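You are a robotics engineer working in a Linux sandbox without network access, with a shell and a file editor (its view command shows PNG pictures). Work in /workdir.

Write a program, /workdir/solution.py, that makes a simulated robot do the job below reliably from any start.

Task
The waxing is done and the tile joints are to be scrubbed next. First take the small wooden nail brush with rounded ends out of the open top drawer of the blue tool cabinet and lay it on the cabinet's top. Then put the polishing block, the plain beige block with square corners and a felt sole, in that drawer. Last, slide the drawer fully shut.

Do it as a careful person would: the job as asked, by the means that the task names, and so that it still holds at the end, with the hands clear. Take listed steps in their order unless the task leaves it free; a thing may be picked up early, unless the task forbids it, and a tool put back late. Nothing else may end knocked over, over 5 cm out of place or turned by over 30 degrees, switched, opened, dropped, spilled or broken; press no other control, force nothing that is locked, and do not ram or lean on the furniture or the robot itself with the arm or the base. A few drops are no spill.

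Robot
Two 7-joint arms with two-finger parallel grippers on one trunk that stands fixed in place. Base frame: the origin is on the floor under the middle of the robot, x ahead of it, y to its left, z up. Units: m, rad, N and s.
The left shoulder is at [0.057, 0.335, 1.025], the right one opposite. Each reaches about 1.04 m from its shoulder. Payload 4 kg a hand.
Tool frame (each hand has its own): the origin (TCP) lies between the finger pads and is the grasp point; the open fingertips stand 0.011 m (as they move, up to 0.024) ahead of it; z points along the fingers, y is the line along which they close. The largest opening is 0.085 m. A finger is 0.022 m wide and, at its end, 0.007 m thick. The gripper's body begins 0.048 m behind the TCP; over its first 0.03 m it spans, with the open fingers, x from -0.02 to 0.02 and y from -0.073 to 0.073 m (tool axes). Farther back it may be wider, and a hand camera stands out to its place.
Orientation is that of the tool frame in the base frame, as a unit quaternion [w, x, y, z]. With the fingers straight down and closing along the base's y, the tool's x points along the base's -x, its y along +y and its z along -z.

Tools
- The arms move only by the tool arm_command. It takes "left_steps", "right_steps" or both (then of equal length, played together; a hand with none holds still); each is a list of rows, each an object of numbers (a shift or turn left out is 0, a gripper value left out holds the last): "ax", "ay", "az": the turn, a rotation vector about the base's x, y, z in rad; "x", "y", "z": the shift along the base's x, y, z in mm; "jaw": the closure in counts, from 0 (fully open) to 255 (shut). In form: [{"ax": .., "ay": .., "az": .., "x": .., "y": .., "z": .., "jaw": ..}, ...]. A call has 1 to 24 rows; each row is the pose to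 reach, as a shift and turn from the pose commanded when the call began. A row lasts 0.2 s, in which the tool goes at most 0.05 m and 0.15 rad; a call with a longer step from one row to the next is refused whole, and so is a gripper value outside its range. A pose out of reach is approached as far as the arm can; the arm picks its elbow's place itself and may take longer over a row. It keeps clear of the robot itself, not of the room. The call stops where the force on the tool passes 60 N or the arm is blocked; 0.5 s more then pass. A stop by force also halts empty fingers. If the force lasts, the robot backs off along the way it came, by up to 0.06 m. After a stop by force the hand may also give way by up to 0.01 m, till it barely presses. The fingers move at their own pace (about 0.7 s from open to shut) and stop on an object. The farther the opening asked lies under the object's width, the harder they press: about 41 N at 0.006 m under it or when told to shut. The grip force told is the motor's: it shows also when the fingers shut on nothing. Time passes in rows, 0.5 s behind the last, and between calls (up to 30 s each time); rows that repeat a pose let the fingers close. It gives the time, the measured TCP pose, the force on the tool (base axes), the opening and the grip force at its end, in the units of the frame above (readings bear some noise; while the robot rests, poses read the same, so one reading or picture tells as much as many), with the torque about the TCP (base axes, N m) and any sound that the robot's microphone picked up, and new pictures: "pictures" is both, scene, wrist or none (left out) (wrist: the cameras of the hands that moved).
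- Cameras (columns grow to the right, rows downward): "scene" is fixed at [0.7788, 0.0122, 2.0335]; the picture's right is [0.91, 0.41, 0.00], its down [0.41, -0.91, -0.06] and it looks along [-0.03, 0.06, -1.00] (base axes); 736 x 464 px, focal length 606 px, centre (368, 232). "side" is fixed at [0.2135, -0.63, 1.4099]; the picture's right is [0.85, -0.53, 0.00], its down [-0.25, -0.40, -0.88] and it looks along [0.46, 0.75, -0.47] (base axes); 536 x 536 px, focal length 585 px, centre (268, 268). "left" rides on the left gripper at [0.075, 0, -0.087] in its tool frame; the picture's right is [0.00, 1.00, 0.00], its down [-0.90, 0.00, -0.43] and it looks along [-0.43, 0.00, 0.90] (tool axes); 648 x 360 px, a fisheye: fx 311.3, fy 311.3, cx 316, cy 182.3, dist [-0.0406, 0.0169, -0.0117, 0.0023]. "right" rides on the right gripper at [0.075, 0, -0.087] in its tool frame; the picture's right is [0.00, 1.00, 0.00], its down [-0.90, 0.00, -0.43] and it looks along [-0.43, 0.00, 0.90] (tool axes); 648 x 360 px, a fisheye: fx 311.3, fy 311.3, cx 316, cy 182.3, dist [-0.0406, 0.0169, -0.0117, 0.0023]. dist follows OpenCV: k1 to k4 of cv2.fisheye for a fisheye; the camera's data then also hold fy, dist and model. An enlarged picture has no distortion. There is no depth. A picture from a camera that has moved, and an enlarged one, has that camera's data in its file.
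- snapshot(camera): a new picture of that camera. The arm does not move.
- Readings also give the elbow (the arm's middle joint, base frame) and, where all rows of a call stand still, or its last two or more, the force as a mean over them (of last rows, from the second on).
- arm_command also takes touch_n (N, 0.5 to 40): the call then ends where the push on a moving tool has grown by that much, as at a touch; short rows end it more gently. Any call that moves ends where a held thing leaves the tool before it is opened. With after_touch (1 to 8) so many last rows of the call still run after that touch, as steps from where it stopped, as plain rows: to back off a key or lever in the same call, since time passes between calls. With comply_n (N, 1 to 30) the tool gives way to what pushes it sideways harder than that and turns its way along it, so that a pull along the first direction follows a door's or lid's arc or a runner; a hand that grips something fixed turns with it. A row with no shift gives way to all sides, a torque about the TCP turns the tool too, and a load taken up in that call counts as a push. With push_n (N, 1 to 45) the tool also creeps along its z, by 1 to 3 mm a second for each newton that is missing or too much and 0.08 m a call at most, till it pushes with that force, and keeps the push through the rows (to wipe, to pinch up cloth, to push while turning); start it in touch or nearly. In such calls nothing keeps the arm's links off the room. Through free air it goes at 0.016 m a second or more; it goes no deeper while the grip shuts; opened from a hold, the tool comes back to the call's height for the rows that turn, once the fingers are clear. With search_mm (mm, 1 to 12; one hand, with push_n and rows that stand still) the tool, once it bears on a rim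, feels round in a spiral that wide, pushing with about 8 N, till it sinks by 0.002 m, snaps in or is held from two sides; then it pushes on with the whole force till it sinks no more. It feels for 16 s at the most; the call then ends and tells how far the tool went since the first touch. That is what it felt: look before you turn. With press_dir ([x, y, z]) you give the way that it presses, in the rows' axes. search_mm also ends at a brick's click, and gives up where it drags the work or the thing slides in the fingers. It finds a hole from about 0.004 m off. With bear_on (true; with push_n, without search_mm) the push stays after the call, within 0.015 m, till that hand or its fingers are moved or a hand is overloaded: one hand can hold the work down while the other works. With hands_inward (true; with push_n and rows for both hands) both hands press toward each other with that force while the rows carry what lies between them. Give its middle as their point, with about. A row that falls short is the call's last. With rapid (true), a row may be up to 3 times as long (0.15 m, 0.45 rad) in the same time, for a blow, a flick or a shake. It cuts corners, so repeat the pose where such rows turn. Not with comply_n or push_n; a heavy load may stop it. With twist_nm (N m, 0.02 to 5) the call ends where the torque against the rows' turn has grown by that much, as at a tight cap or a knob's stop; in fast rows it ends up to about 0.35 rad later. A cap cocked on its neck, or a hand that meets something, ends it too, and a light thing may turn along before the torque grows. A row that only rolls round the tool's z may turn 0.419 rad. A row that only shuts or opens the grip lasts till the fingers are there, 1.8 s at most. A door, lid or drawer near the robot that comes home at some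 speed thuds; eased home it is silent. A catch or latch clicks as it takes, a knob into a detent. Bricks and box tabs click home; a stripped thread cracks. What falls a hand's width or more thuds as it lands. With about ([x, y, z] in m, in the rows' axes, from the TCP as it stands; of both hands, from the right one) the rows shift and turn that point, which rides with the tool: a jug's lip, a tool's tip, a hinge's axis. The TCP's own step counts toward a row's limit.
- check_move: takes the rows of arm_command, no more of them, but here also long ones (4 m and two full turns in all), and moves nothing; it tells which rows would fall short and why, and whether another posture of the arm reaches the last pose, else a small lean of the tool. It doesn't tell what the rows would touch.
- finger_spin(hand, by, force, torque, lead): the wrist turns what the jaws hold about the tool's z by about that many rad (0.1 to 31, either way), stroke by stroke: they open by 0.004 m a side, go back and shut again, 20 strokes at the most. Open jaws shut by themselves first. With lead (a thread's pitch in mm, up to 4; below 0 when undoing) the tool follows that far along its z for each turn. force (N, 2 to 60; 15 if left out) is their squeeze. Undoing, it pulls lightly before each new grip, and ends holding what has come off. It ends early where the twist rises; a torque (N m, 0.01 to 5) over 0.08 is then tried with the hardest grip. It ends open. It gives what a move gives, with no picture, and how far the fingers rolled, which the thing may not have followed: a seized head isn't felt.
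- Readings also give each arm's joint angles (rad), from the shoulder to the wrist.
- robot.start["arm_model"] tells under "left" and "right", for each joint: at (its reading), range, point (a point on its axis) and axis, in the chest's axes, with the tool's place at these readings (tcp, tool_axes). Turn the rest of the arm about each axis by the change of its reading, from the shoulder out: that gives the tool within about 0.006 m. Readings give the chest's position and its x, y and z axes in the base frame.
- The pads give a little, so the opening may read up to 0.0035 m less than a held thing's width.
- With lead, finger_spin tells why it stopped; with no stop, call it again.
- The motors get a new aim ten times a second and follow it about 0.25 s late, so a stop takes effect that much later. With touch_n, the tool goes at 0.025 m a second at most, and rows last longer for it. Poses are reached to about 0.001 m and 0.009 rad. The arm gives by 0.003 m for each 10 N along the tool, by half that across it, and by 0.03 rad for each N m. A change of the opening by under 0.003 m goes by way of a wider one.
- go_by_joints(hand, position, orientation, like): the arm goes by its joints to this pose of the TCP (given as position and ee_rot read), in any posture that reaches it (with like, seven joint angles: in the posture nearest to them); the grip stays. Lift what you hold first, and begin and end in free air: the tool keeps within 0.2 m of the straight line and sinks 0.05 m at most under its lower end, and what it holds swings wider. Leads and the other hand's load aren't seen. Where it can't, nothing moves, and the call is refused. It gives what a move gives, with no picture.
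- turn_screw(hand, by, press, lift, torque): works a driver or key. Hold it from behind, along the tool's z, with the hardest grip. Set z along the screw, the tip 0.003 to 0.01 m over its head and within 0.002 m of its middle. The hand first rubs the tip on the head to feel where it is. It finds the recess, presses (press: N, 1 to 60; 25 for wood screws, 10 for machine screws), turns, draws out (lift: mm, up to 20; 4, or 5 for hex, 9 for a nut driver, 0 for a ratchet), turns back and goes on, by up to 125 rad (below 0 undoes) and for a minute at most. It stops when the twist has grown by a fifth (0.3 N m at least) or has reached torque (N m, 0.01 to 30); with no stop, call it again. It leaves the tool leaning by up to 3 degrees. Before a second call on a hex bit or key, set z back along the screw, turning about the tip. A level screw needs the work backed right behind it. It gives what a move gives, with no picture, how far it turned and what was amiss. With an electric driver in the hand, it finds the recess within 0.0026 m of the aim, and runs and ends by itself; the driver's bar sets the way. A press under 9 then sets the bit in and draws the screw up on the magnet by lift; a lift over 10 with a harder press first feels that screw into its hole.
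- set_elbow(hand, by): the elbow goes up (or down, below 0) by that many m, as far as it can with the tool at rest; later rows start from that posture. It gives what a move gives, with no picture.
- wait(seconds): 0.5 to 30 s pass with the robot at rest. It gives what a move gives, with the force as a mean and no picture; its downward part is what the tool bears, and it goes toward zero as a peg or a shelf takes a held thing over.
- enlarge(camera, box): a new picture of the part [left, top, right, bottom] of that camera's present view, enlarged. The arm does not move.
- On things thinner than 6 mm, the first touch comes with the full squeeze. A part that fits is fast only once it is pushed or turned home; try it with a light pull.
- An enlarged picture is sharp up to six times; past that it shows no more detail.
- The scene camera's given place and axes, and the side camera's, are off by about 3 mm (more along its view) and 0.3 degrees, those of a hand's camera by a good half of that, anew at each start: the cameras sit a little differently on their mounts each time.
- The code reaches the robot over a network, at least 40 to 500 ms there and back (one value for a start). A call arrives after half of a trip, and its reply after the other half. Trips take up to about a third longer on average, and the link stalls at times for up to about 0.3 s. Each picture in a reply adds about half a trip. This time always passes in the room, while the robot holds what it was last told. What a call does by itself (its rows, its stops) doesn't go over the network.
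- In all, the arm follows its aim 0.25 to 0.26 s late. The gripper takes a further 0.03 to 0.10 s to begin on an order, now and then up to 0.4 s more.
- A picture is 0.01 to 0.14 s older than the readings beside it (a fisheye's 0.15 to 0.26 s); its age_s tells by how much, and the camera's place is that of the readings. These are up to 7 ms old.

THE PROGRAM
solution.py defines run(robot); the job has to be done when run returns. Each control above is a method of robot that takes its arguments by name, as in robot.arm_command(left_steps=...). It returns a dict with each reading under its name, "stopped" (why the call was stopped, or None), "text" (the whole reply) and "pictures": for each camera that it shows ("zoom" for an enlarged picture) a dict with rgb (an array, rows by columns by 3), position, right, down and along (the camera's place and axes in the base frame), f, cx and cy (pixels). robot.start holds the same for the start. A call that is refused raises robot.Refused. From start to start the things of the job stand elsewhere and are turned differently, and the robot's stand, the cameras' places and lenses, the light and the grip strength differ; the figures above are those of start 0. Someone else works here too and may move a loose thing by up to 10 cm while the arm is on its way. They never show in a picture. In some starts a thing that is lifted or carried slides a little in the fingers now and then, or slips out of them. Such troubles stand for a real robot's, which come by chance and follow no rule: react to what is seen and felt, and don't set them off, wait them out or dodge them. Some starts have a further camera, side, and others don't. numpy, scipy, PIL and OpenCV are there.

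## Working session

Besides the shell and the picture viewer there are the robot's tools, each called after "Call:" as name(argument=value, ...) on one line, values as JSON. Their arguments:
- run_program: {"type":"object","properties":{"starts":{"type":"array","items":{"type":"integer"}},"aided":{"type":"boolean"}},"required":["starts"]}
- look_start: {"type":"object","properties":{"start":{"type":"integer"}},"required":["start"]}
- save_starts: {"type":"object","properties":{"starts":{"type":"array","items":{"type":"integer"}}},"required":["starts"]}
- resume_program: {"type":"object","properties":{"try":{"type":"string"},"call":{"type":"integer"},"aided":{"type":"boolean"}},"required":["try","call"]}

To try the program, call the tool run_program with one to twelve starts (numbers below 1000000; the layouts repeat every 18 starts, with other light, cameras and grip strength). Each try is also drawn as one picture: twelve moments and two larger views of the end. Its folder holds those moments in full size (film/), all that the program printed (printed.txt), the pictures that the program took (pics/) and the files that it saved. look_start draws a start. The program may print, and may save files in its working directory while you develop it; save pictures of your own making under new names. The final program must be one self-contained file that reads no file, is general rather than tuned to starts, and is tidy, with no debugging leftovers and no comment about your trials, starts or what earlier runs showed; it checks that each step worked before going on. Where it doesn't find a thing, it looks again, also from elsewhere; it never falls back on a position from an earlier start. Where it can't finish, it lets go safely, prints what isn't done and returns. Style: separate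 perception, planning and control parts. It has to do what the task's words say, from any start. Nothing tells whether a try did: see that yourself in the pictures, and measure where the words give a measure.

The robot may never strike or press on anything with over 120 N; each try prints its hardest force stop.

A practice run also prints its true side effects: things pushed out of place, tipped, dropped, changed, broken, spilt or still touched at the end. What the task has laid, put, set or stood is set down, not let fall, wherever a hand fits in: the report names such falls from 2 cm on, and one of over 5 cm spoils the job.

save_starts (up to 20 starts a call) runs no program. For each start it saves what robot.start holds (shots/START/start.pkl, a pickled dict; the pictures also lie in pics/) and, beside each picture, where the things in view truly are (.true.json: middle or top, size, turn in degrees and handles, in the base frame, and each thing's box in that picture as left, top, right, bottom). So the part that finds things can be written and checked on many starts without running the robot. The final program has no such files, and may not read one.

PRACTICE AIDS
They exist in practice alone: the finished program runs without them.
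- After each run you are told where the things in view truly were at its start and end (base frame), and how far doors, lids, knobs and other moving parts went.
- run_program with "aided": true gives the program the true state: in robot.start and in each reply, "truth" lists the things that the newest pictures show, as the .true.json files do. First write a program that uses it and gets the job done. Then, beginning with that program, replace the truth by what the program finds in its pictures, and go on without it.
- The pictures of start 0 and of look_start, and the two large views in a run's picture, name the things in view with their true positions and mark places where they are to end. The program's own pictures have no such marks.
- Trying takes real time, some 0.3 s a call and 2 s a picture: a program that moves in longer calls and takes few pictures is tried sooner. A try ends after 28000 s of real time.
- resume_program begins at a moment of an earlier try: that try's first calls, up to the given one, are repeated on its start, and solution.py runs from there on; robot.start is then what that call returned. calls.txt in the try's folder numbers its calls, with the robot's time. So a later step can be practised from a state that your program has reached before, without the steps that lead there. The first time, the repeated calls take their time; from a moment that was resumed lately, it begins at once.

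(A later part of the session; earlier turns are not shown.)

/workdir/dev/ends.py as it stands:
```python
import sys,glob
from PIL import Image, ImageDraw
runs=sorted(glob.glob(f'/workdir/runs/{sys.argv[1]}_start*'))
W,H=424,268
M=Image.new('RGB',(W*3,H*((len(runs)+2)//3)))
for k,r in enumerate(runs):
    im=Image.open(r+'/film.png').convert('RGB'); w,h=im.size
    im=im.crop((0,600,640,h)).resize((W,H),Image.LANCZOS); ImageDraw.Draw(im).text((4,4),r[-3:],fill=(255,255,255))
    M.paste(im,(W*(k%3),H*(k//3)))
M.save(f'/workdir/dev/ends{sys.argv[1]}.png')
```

View /workdir/dev/ends043.png

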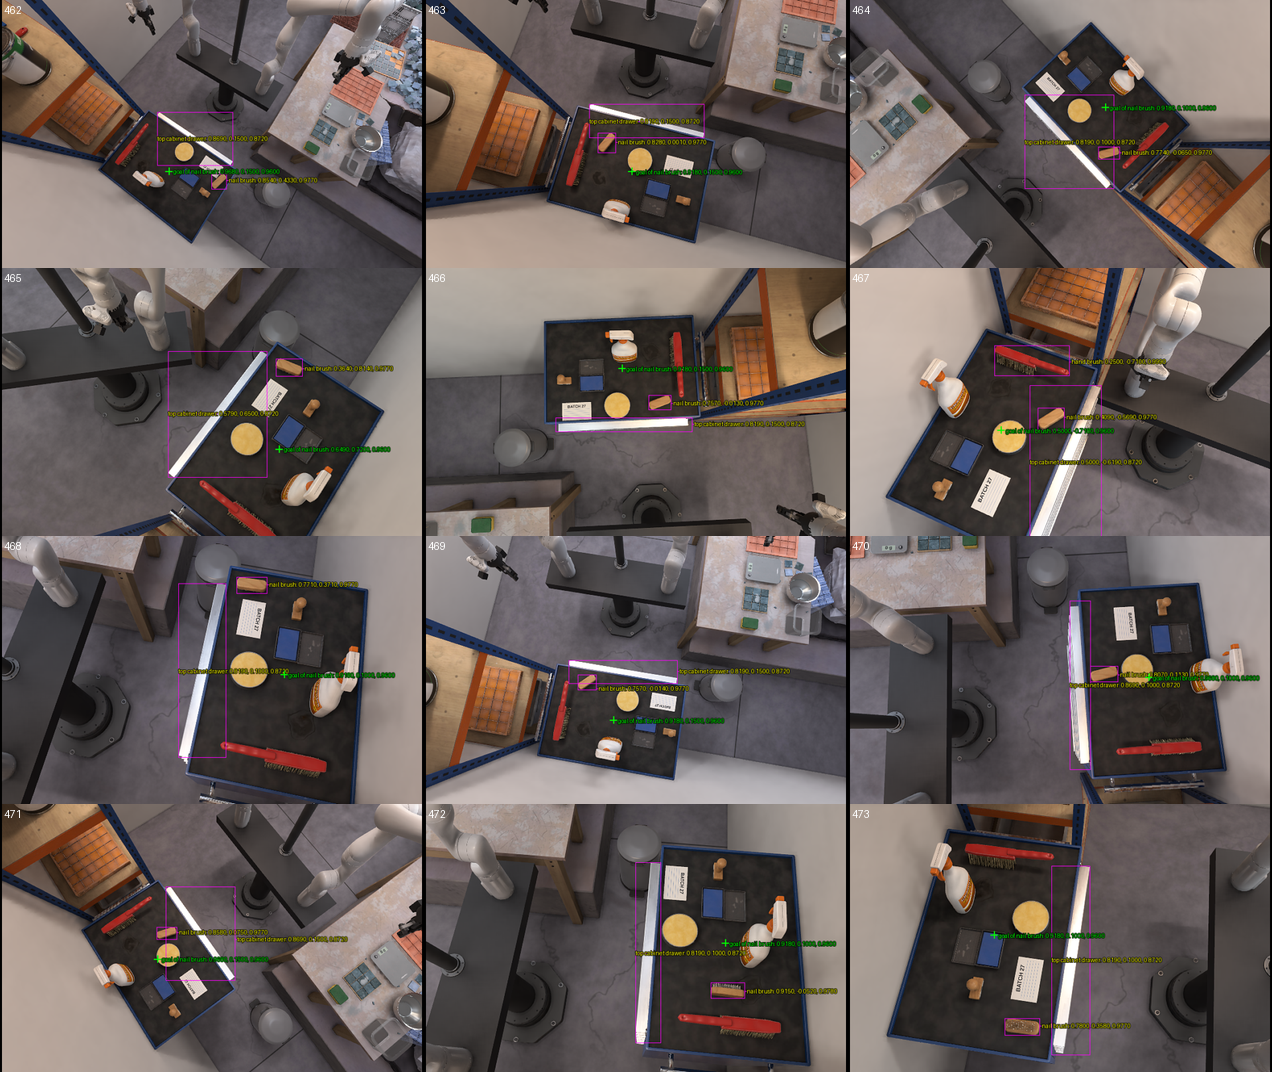

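Call:
run_program(starts=[474,475,476,477,478,479,480,481,482,483,484,485])

```text
start 474: the program ran to its end; ended at 291 s after 141 calls; force stops 0; side effects: none; picture: runs/044_start474/film.png
truly, at the start (base frame, m): nail brush middle [0.557, 0.278, 0.869], turned 54.0 degrees; cabinet top top [0.968, 0.1, 0.96], turned -90.0 degrees; felt polishing block middle [0.867, -0.079, 0.976], turned 4.0 degrees; top cabinet drawer inside top [0.709, 0.1, 0.852], turned -90.0 degrees; top cabinet drawer middle [0.619, 0.1, 0.872], slid to 0.25 (shut 0.0, open 0.375)
truly, at the end (base frame, m): nail brush middle [0.824, 0.37, 0.977], turned -177.0 degrees; cabinet top top [0.968, 0.1, 0.96], turned -90.0 degrees; felt polishing block middle [1.019, -0.077, 0.868], turned 22.0 degrees; top cabinet drawer middle [0.869, 0.1, 0.872], slid to -0.0 (shut 0.0, open 0.375)
truly, parts that move: top cabinet drawer slides from 0 (shut) to 375 (open) mm: 250 at the start, -0 to 357.9 on the way, -0 at the end; second cabinet drawer slides from 0 (shut) to 375 (open) mm: 0 at the start, 0 to 0 on the way, 0 at the end; third cabinet drawer slides from 0 (shut) to 375 (open) mm: 0 at the start, 0 to 0 on the way, 0 at the end; degreaser bottle trigger turns from 0 (shut) to 20 (open) degrees: -0 at the start, -0 to -0 on the way, -0 at the end; fourth cabinet drawer slides from 0 (shut) to 375 (open) mm: 0 at the start, 0 to 0 on the way, 0 at the end

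start 475: the program ran to its end; ended at 202 s after 107 calls; force stops 0; side effects: none; picture: runs/044_start475/film.png
truly, at the start (base frame, m): nail brush middle [0.694, -0.081, 0.869], turned -172.0 degrees; cabinet top top [0.968, 0.1, 0.96], turned -90.0 degrees; felt polishing block middle [0.832, -0.066, 0.976], turned 51.0 degrees; top cabinet drawer inside top [0.709, 0.1, 0.852], turned -90.0 degrees; top cabinet drawer middle [0.619, 0.1, 0.872], slid to 0.25 (shut 0.0, open 0.375)
truly, at the end (base frame, m): nail brush middle [0.819, 0.209, 0.977], turned 151.0 degrees; cabinet top top [0.968, 0.1, 0.96], turned -90.0 degrees; felt polishing block middle [0.918, -0.09, 0.868], turned 55.0 degrees; top cabinet drawer middle [0.869, 0.1, 0.872], slid to -0.0 (shut 0.0, open 0.375)
truly, parts that move: top cabinet drawer slides from 0 (shut) to 375 (open) mm: 250 at the start, -0 to 250 on the way, -0 at the end; second cabinet drawer slides from 0 (shut) to 375 (open) mm: 0 at the start, 0 to 0 on the way, 0 at the end; third cabinet drawer slides from 0 (shut) to 375 (open) mm: 0 at the start, 0 to 0 on the way, 0 at the end; fourth cabinet drawer slides from 0 (shut) to 375 (open) mm: 0 at the start, 0 to 0 on the way, 0 at the end; degreaser bottle trigger turns from 0 (shut) to 20 (open) degrees: -0 at the start, -0 to -0 on the way, -0 at the end

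start 476: the program ran to its end; ended at 234 s after 122 calls; force stops 0; side effects: none; picture: runs/044_start476/film.png
truly, at the start (base frame, m): nail brush middle [0.58, -0.072, 0.869], turned 168.0 degrees; cabinet top top [0.918, 0.1, 0.96], turned -90.0 degrees; felt polishing block middle [0.808, -0.042, 0.976], turned -113.0 degrees; top cabinet drawer inside top [0.659, 0.1, 0.852], turned -90.0 degrees; top cabinet drawer middle [0.569, 0.1, 0.872], slid to 0.25 (shut 0.0, open 0.375)
truly, at the end (base frame, m): nail brush middle [0.757, 0.216, 0.977], turned 125.0 degrees; cabinet top top [0.918, 0.1, 0.96], turned -90.0 degrees; felt polishing block middle [0.862, -0.027, 0.868], turned -150.0 degrees; top cabinet drawer middle [0.819, 0.1, 0.872], slid to -0.0 (shut 0.0, open 0.375)
truly, parts that move: top cabinet drawer slides from 0 (shut) to 375 (open) mm: 250 at the start, -0 to 250 on the way, -0 at the end; second cabinet drawer slides from 0 (shut) to 375 (open) mm: 0 at the start, 0 to 0 on the way, 0 at the end; third cabinet drawer slides from 0 (shut) to 375 (open) mm: 0 at the start, 0 to 0 on the way, 0 at the end; fourth cabinet drawer slides from 0 (shut) to 375 (open) mm: 0 at the start, 0 to 0 on the way, 0 at the end; degreaser bottle trigger turns from 0 (shut) to 20 (open) degrees: -0 at the start, -0 to -0 on the way, -0 at the end

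start 477: the program ran to its end; ended at 249 s after 132 calls; force stops 0; side effects: none; picture: runs/044_start477/film.png
truly, at the start (base frame, m): nail brush middle [0.517, -0.057, 0.869], turned 5.0 degrees; cabinet top top [0.918, 0.1, 0.96], turned -90.0 degrees; felt polishing block middle [0.732, 0.112, 0.976], turned 98.0 degrees; top cabinet drawer inside top [0.659, 0.1, 0.852], turned -90.0 degrees; top cabinet drawer middle [0.569, 0.1, 0.872], slid to 0.25 (shut 0.0, open 0.375)
truly, at the end (base frame, m): nail brush middle [0.759, 0.217, 0.977], turned -55.0 degrees; cabinet top top [0.918, 0.1, 0.96], turned -90.0 degrees; felt polishing block middle [0.862, 0.097, 0.868], turned -23.0 degrees; top cabinet drawer middle [0.819, 0.1, 0.872], slid to -0.0 (shut 0.0, open 0.375)
truly, parts that move: top cabinet drawer slides from 0 (shut) to 375 (open) mm: 250 at the start, -0 to 250 on the way, -0 at the end; second cabinet drawer slides from 0 (shut) to 375 (open) mm: 0 at the start, 0 to 0 on the way, 0 at the end; third cabinet drawer slides from 0 (shut) to 375 (open) mm: 0 at the start, 0 to 0 on the way, 0 at the end; degreaser bottle trigger turns from 0 (shut) to 20 (open) degrees: -0 at the start, -0 to -0 on the way, -0 at the end; fourth cabinet drawer slides from 0 (shut) to 375 (open) mm: 0 at the start, 0 to 0 on the way, 0 at the end
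The polishing block has slipped out of the fingers.

start 478: the program ran to its end; ended at 248 s after 106 calls; force stops 0; side effects: none; picture: runs/044_start478/film.png
truly, at the start (base frame, m): nail brush middle [0.462, -0.003, 0.869], turned -122.0 degrees; cabinet top top [0.861, -0.154, 0.96], turned -135.0 degrees; felt polishing block middle [0.618, -0.141, 0.976], turned -161.0 degrees; top cabinet drawer inside top [0.678, 0.029, 0.852], turned -135.0 degrees; top cabinet drawer middle [0.615, 0.092, 0.872], slid to 0.25 (shut 0.0, open 0.375)
truly, at the end (base frame, m): nail brush middle [0.747, -0.231, 0.977], turned -170.0 degrees; cabinet top top [0.861, -0.154, 0.96], turned -135.0 degrees; felt polishing block middle [0.685, -0.228, 0.868], turned -148.0 degrees; top cabinet drawer middle [0.791, -0.084, 0.872], slid to -0.0 (shut 0.0, open 0.375)
truly, parts that move: top cabinet drawer slides from 0 (shut) to 375 (open) mm: 250 at the start, -0 to 250 on the way, -0 at the end; second cabinet drawer slides from 0 (shut) to 375 (open) mm: 0 at the start, 0 to 0 on the way, 0 at the end; third cabinet drawer slides from 0 (shut) to 375 (open) mm: 0 at the start, 0 to 0 on the way, 0 at the end; fourth cabinet drawer slides from 0 (shut) to 375 (open) mm: 0 at the start, 0 to 0 on the way, 0 at the end; degreaser bottle trigger turns from 0 (shut) to 20 (open) degrees: -0 at the start, -0 to -0 on the way, -0 at the end

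start 479: the program ran to its end; ended at 308 s after 192 calls; force stops 0; side effects: none; picture: runs/044_start479/film.png
truly, at the start (base frame, m): nail brush middle [0.576, 0.027, 0.869], turned -122.0 degrees; cabinet top top [0.918, 0.15, 0.96], turned -90.0 degrees; felt polishing block middle [0.87, -0.012, 0.976], turned 3.0 degrees; top cabinet drawer inside top [0.659, 0.15, 0.852], turned -90.0 degrees; top cabinet drawer middle [0.569, 0.15, 0.872], slid to 0.25 (shut 0.0, open 0.375); batch card middle [0.79, 0.273, 0.96], turned -90.0 degrees
truly, at the end (base frame, m): nail brush middle [0.767, 0.385, 0.977], turned -176.0 degrees; cabinet top top [0.918, 0.15, 0.96], turned -90.0 degrees; felt polishing block middle [0.856, 0.012, 0.868], turned -30.0 degrees; top cabinet drawer middle [0.819, 0.15, 0.872], slid to -0.0 (shut 0.0, open 0.375)
truly, parts that move: top cabinet drawer slides from 0 (shut) to 375 (open) mm: 250 at the start, -0 to 250 on the way, -0 at the end; second cabinet drawer slides from 0 (shut) to 375 (open) mm: 0 at the start, 0 to 0 on the way, 0 at the end; third cabinet drawer slides from 0 (shut) to 375 (open) mm: 0 at the start, 0 to 0 on the way, 0 at the end; fourth cabinet drawer slides from 0 (shut) to 375 (open) mm: 0 at the start, 0 to 0 on the way, 0 at the end; degreaser bottle trigger turns from 0 (shut) to 20 (open) degrees: -0 at the start, -0 to -0 on the way, -0 at the end
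The nail brush has slipped out of the fingers.
The nail brush has slipped out of the fingers.
The polishing block has slipped out of the fingers.

start 480: the program ran to its end; ended at 224 s after 121 calls; force stops 0; side effects: none; picture: runs/044_start480/film.png
truly, at the start (base frame, m): nail brush middle [0.652, 0.26, 0.869], turned 100.0 degrees; cabinet top top [0.968, 0.15, 0.96], turned -90.0 degrees; felt polishing block middle [0.888, -0.021, 0.976], turned -84.0 degrees; top cabinet drawer inside top [0.709, 0.15, 0.852], turned -90.0 degrees; top cabinet drawer middle [0.619, 0.15, 0.872], slid to 0.25 (shut 0.0, open 0.375)
truly, at the end (base frame, m): nail brush middle [0.936, 0.12, 0.977], turned 166.0 degrees; cabinet top top [0.968, 0.15, 0.96], turned -90.0 degrees; felt polishing block middle [0.915, 0.0, 0.868], turned -29.0 degrees; top cabinet drawer middle [0.869, 0.15, 0.872], slid to -0.0 (shut 0.0, open 0.375)
truly, parts that move: top cabinet drawer slides from 0 (shut) to 375 (open) mm: 250 at the start, -0 to 250 on the way, -0 at the end; degreaser bottle trigger turns from 0 (shut) to 20 (open) degrees: -0 at the start, -0 to -0 on the way, -0 at the end; second cabinet drawer slides from 0 (shut) to 375 (open) mm: 0 at the start, 0 to 0 on the way, 0 at the end; third cabinet drawer slides from 0 (shut) to 375 (open) mm: 0 at the start, 0 to 0 on the way, 0 at the end; fourth cabinet drawer slides from 0 (shut) to 375 (open) mm: 0 at the start, 0 to 0 on the way, 0 at the end

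start 481: the program ran to its end; ended at 177 s after 106 calls; force stops 0; side effects: none; picture: runs/044_start481/film.png
truly, at the start (base frame, m): nail brush middle [0.598, -0.01, 0.869], turned 119.0 degrees; cabinet top top [0.918, 0.15, 0.96], turned -90.0 degrees; felt polishing block middle [0.732, 0.086, 0.976], turned -75.0 degrees; top cabinet drawer inside top [0.659, 0.15, 0.852], turned -90.0 degrees; top cabinet drawer middle [0.569, 0.15, 0.872], slid to 0.25 (shut 0.0, open 0.375)
truly, at the end (base frame, m): nail brush middle [0.804, -0.014, 0.977], turned 155.0 degrees; cabinet top top [0.918, 0.15, 0.96], turned -90.0 degrees; felt polishing block middle [0.86, 0.106, 0.868], turned -113.0 degrees; top cabinet drawer middle [0.819, 0.15, 0.872], slid to -0.0 (shut 0.0, open 0.375)
truly, parts that move: top cabinet drawer slides from 0 (shut) to 375 (open) mm: 250 at the start, -0 to 250 on the way, -0 at the end; second cabinet drawer slides from 0 (shut) to 375 (open) mm: 0 at the start, 0 to 0 on the way, 0 at the end; third cabinet drawer slides from 0 (shut) to 375 (open) mm: 0 at the start, 0 to 0 on the way, 0 at the end; fourth cabinet drawer slides from 0 (shut) to 375 (open) mm: 0 at the start, 0 to 0 on the way, 0 at the end; degreaser bottle trigger turns from 0 (shut) to 20 (open) degrees: -0 at the start, -0 to -0 on the way, -0 at the end

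start 482: the program ran to its end; ended at 210 s after 131 calls; force stops 0; side effects: none; picture: runs/044_start482/film.png
truly, at the start (base frame, m): nail brush middle [0.618, 0.302, 0.869], turned -35.0 degrees; cabinet top top [0.918, 0.1, 0.96], turned -90.0 degrees; felt polishing block middle [0.944, 0.019, 0.976], turned -177.0 degrees; top cabinet drawer inside top [0.659, 0.1, 0.852], turned -90.0 degrees; top cabinet drawer middle [0.569, 0.1, 0.872], slid to 0.25 (shut 0.0, open 0.375)
truly, at the end (base frame, m): nail brush middle [0.771, -0.054, 0.977], turned -49.0 degrees; cabinet top top [0.918, 0.1, 0.96], turned -90.0 degrees; felt polishing block middle [0.875, 0.004, 0.868], turned 150.0 degrees; top cabinet drawer middle [0.819, 0.1, 0.872], slid to -0.0 (shut 0.0, open 0.375)
truly, parts that move: top cabinet drawer slides from 0 (shut) to 375 (open) mm: 250 at the start, -0 to 250 on the way, -0 at the end; second cabinet drawer slides from 0 (shut) to 375 (open) mm: 0 at the start, 0 to 0 on the way, 0 at the end; third cabinet drawer slides from 0 (shut) to 375 (open) mm: 0 at the start, 0 to 0 on the way, 0 at the end; fourth cabinet drawer slides from 0 (shut) to 375 (open) mm: 0 at the start, 0 to 0 on the way, 0 at the end; degreaser bottle trigger turns from 0 (shut) to 20 (open) degrees: -0 at the start, -0 to -0 on the way, -0 at the end
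The polishing block has slipped out of the fingers.

start 483: the program ran to its end; ended at 269 s after 157 calls; force stops 0; side effects: none; picture: runs/044_start483/film.png
truly, at the start (base frame, m): nail brush middle [0.335, 0.529, 0.869], turned 97.0 degrees; cabinet top top [0.649, 0.72, 0.96], turned -45.0 degrees; felt polishing block middle [0.732, 0.578, 0.976], turned -130.0 degrees; top cabinet drawer inside top [0.466, 0.537, 0.852], turned -45.0 degrees; top cabinet drawer middle [0.403, 0.473, 0.872], slid to 0.25 (shut 0.0, open 0.375); batch card middle [0.461, 0.727, 0.96], turned -45.0 degrees; paste wax tin middle [0.603, 0.614, 0.974], turned 45.0 degrees
truly, at the end (base frame, m): nail brush middle [0.363, 0.813, 0.977], turned -123.0 degrees; cabinet top top [0.649, 0.72, 0.96], turned -45.0 degrees; felt polishing block middle [0.689, 0.609, 0.868], turned -168.0 degrees; top cabinet drawer middle [0.579, 0.65, 0.872], slid to 0.0 (shut 0.0, open 0.375)
truly, parts that move: top cabinet drawer slides from 0 (shut) to 375 (open) mm: 250 at the start, -0 to 250 on the way, 0 at the end; second cabinet drawer slides from 0 (shut) to 375 (open) mm: 0 at the start, 0 to 0 on the way, 0 at the end; third cabinet drawer slides from 0 (shut) to 375 (open) mm: 0 at the start, 0 to 0 on the way, 0 at the end; fourth cabinet drawer slides from 0 (shut) to 375 (open) mm: 0 at the start, 0 to 0 on the way, 0 at the end; degreaser bottle trigger turns from 0 (shut) to 20 (open) degrees: -0 at the start, -0 to -0 on the way, -0 at the end
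The nail brush has slipped out of the fingers.
The nail brush has slipped out of the fingers.

start 484: the program ran to its end; ended at 311 s after 155 calls; force stops 0; side effects: none; picture: runs/044_start484/film.png
truly, at the start (base frame, m): nail brush middle [0.65, 0.017, 0.869], turned -23.0 degrees; cabinet top top [0.918, 0.15, 0.96], turned -90.0 degrees; felt polishing block middle [0.915, -0.012, 0.976], turned 110.0 degrees; top cabinet drawer inside top [0.659, 0.15, 0.852], turned -90.0 degrees; top cabinet drawer middle [0.569, 0.15, 0.872], slid to 0.25 (shut 0.0, open 0.375); batch card middle [0.737, 0.35, 0.96], turned -90.0 degrees; paste wax tin middle [0.752, 0.17, 0.974], turned 0.0 degrees
truly, at the end (base frame, m): nail brush middle [0.755, -0.015, 0.977], turned -72.0 degrees; cabinet top top [0.918, 0.15, 0.96], turned -90.0 degrees; felt polishing block middle [0.87, 0.089, 0.868], turned 66.0 degrees; top cabinet drawer middle [0.819, 0.15, 0.872], slid to -0.0 (shut 0.0, open 0.375)
truly, parts that move: top cabinet drawer slides from 0 (shut) to 375 (open) mm: 250 at the start, -0 to 250 on the way, -0 at the end; degreaser bottle trigger turns from 0 (shut) to 20 (open) degrees: -0 at the start, -0 to -0 on the way, -0 at the end; second cabinet drawer slides from 0 (shut) to 375 (open) mm: 0 at the start, 0 to 0 on the way, 0 at the end; third cabinet drawer slides from 0 (shut) to 375 (open) mm: 0 at the start, 0 to 0 on the way, 0 at the end; fourth cabinet drawer slides from 0 (shut) to 375 (open) mm: 0 at the start, 0 to 0 on the way, 0 at the end

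start 485: the program ran to its end; ended at 244 s after 158 calls; force stops 0; side effects: none; picture: runs/044_start485/film.png
truly, at the start (base frame, m): nail brush middle [0.485, -0.438, 0.869], turned 129.0 degrees; cabinet top top [0.5, -0.718, 0.96], turned 180.0 degrees; felt polishing block middle [0.339, -0.878, 0.976], turned -152.0 degrees; top cabinet drawer inside top [0.5, -0.459, 0.852], turned 180.0 degrees; top cabinet drawer middle [0.5, -0.369, 0.872], slid to 0.25 (shut 0.0, open 0.375)
truly, at the end (base frame, m): nail brush middle [0.412, -0.569, 0.977], turned 146.0 degrees; cabinet top top [0.5, -0.718, 0.96], turned 180.0 degrees; felt polishing block middle [0.382, -0.646, 0.868], turned 169.0 degrees; top cabinet drawer middle [0.5, -0.619, 0.872], slid to -0.0 (shut 0.0, open 0.375); hand brush middle [0.25, -0.71, 0.999], turned -90.0 degrees
truly, parts that move: top cabinet drawer slides from 0 (shut) to 375 (open) mm: 250 at the start, -0 to 250 on the way, -0 at the end; second cabinet drawer slides from 0 (shut) to 375 (open) mm: 0 at the start, 0 to 0 on the way, 0 at the end; third cabinet drawer slides from 0 (shut) to 375 (open) mm: 0 at the start, 0 to 0 on the way, 0 at the end; fourth cabinet drawer slides from 0 (shut) to 375 (open) mm: 0 at the start, 0 to 0 on the way, 0 at the end; degreaser bottle trigger turns from 0 (shut) to 20 (open) degrees: -0 at the start, -0 to -0 on the way, -0 at the end
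The polishing block has slipped out of the fingers.
```

```bash
cd /workdir; python dev/ends.py 044; cmp solution.py dev/final_v9.py && cmp solution.py runs/044_start485/solution.py && echo same; cat runs/04[34]_*/printed.txt | sort | uniq -c; grep -l slipped runs/04[34]_*/printed.txt | wc -l
```

```text
same
     11 The nail brush has slipped out of the fingers.
      1 The polishing block has slid in the fingers and is set down to be taken anew.
     10 The polishing block has slipped out of the fingers.
10
```

View /workdir/dev/ends044.png

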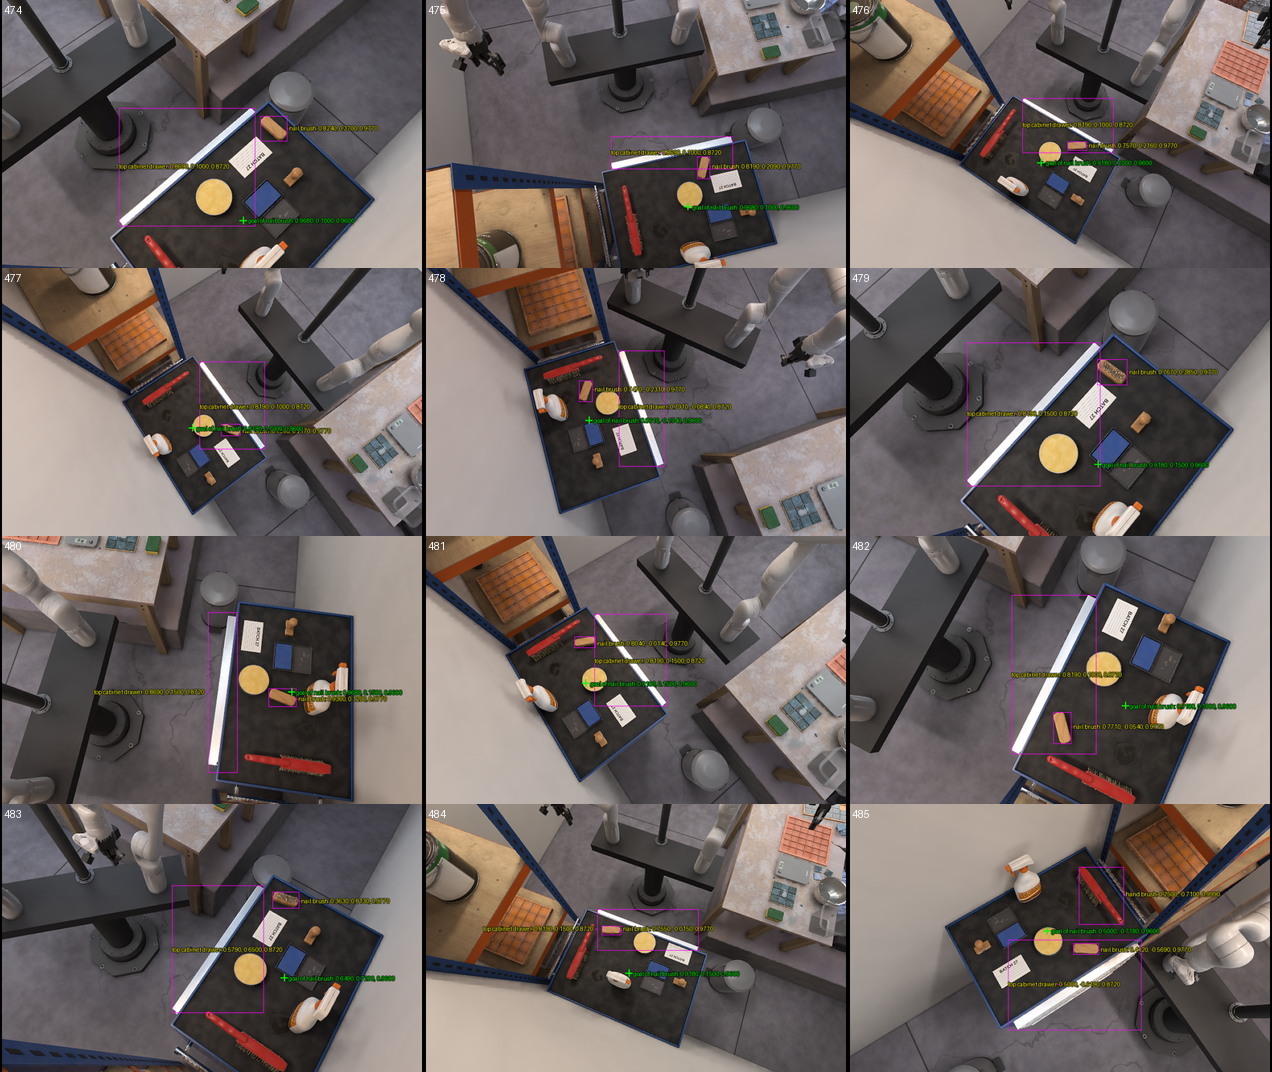

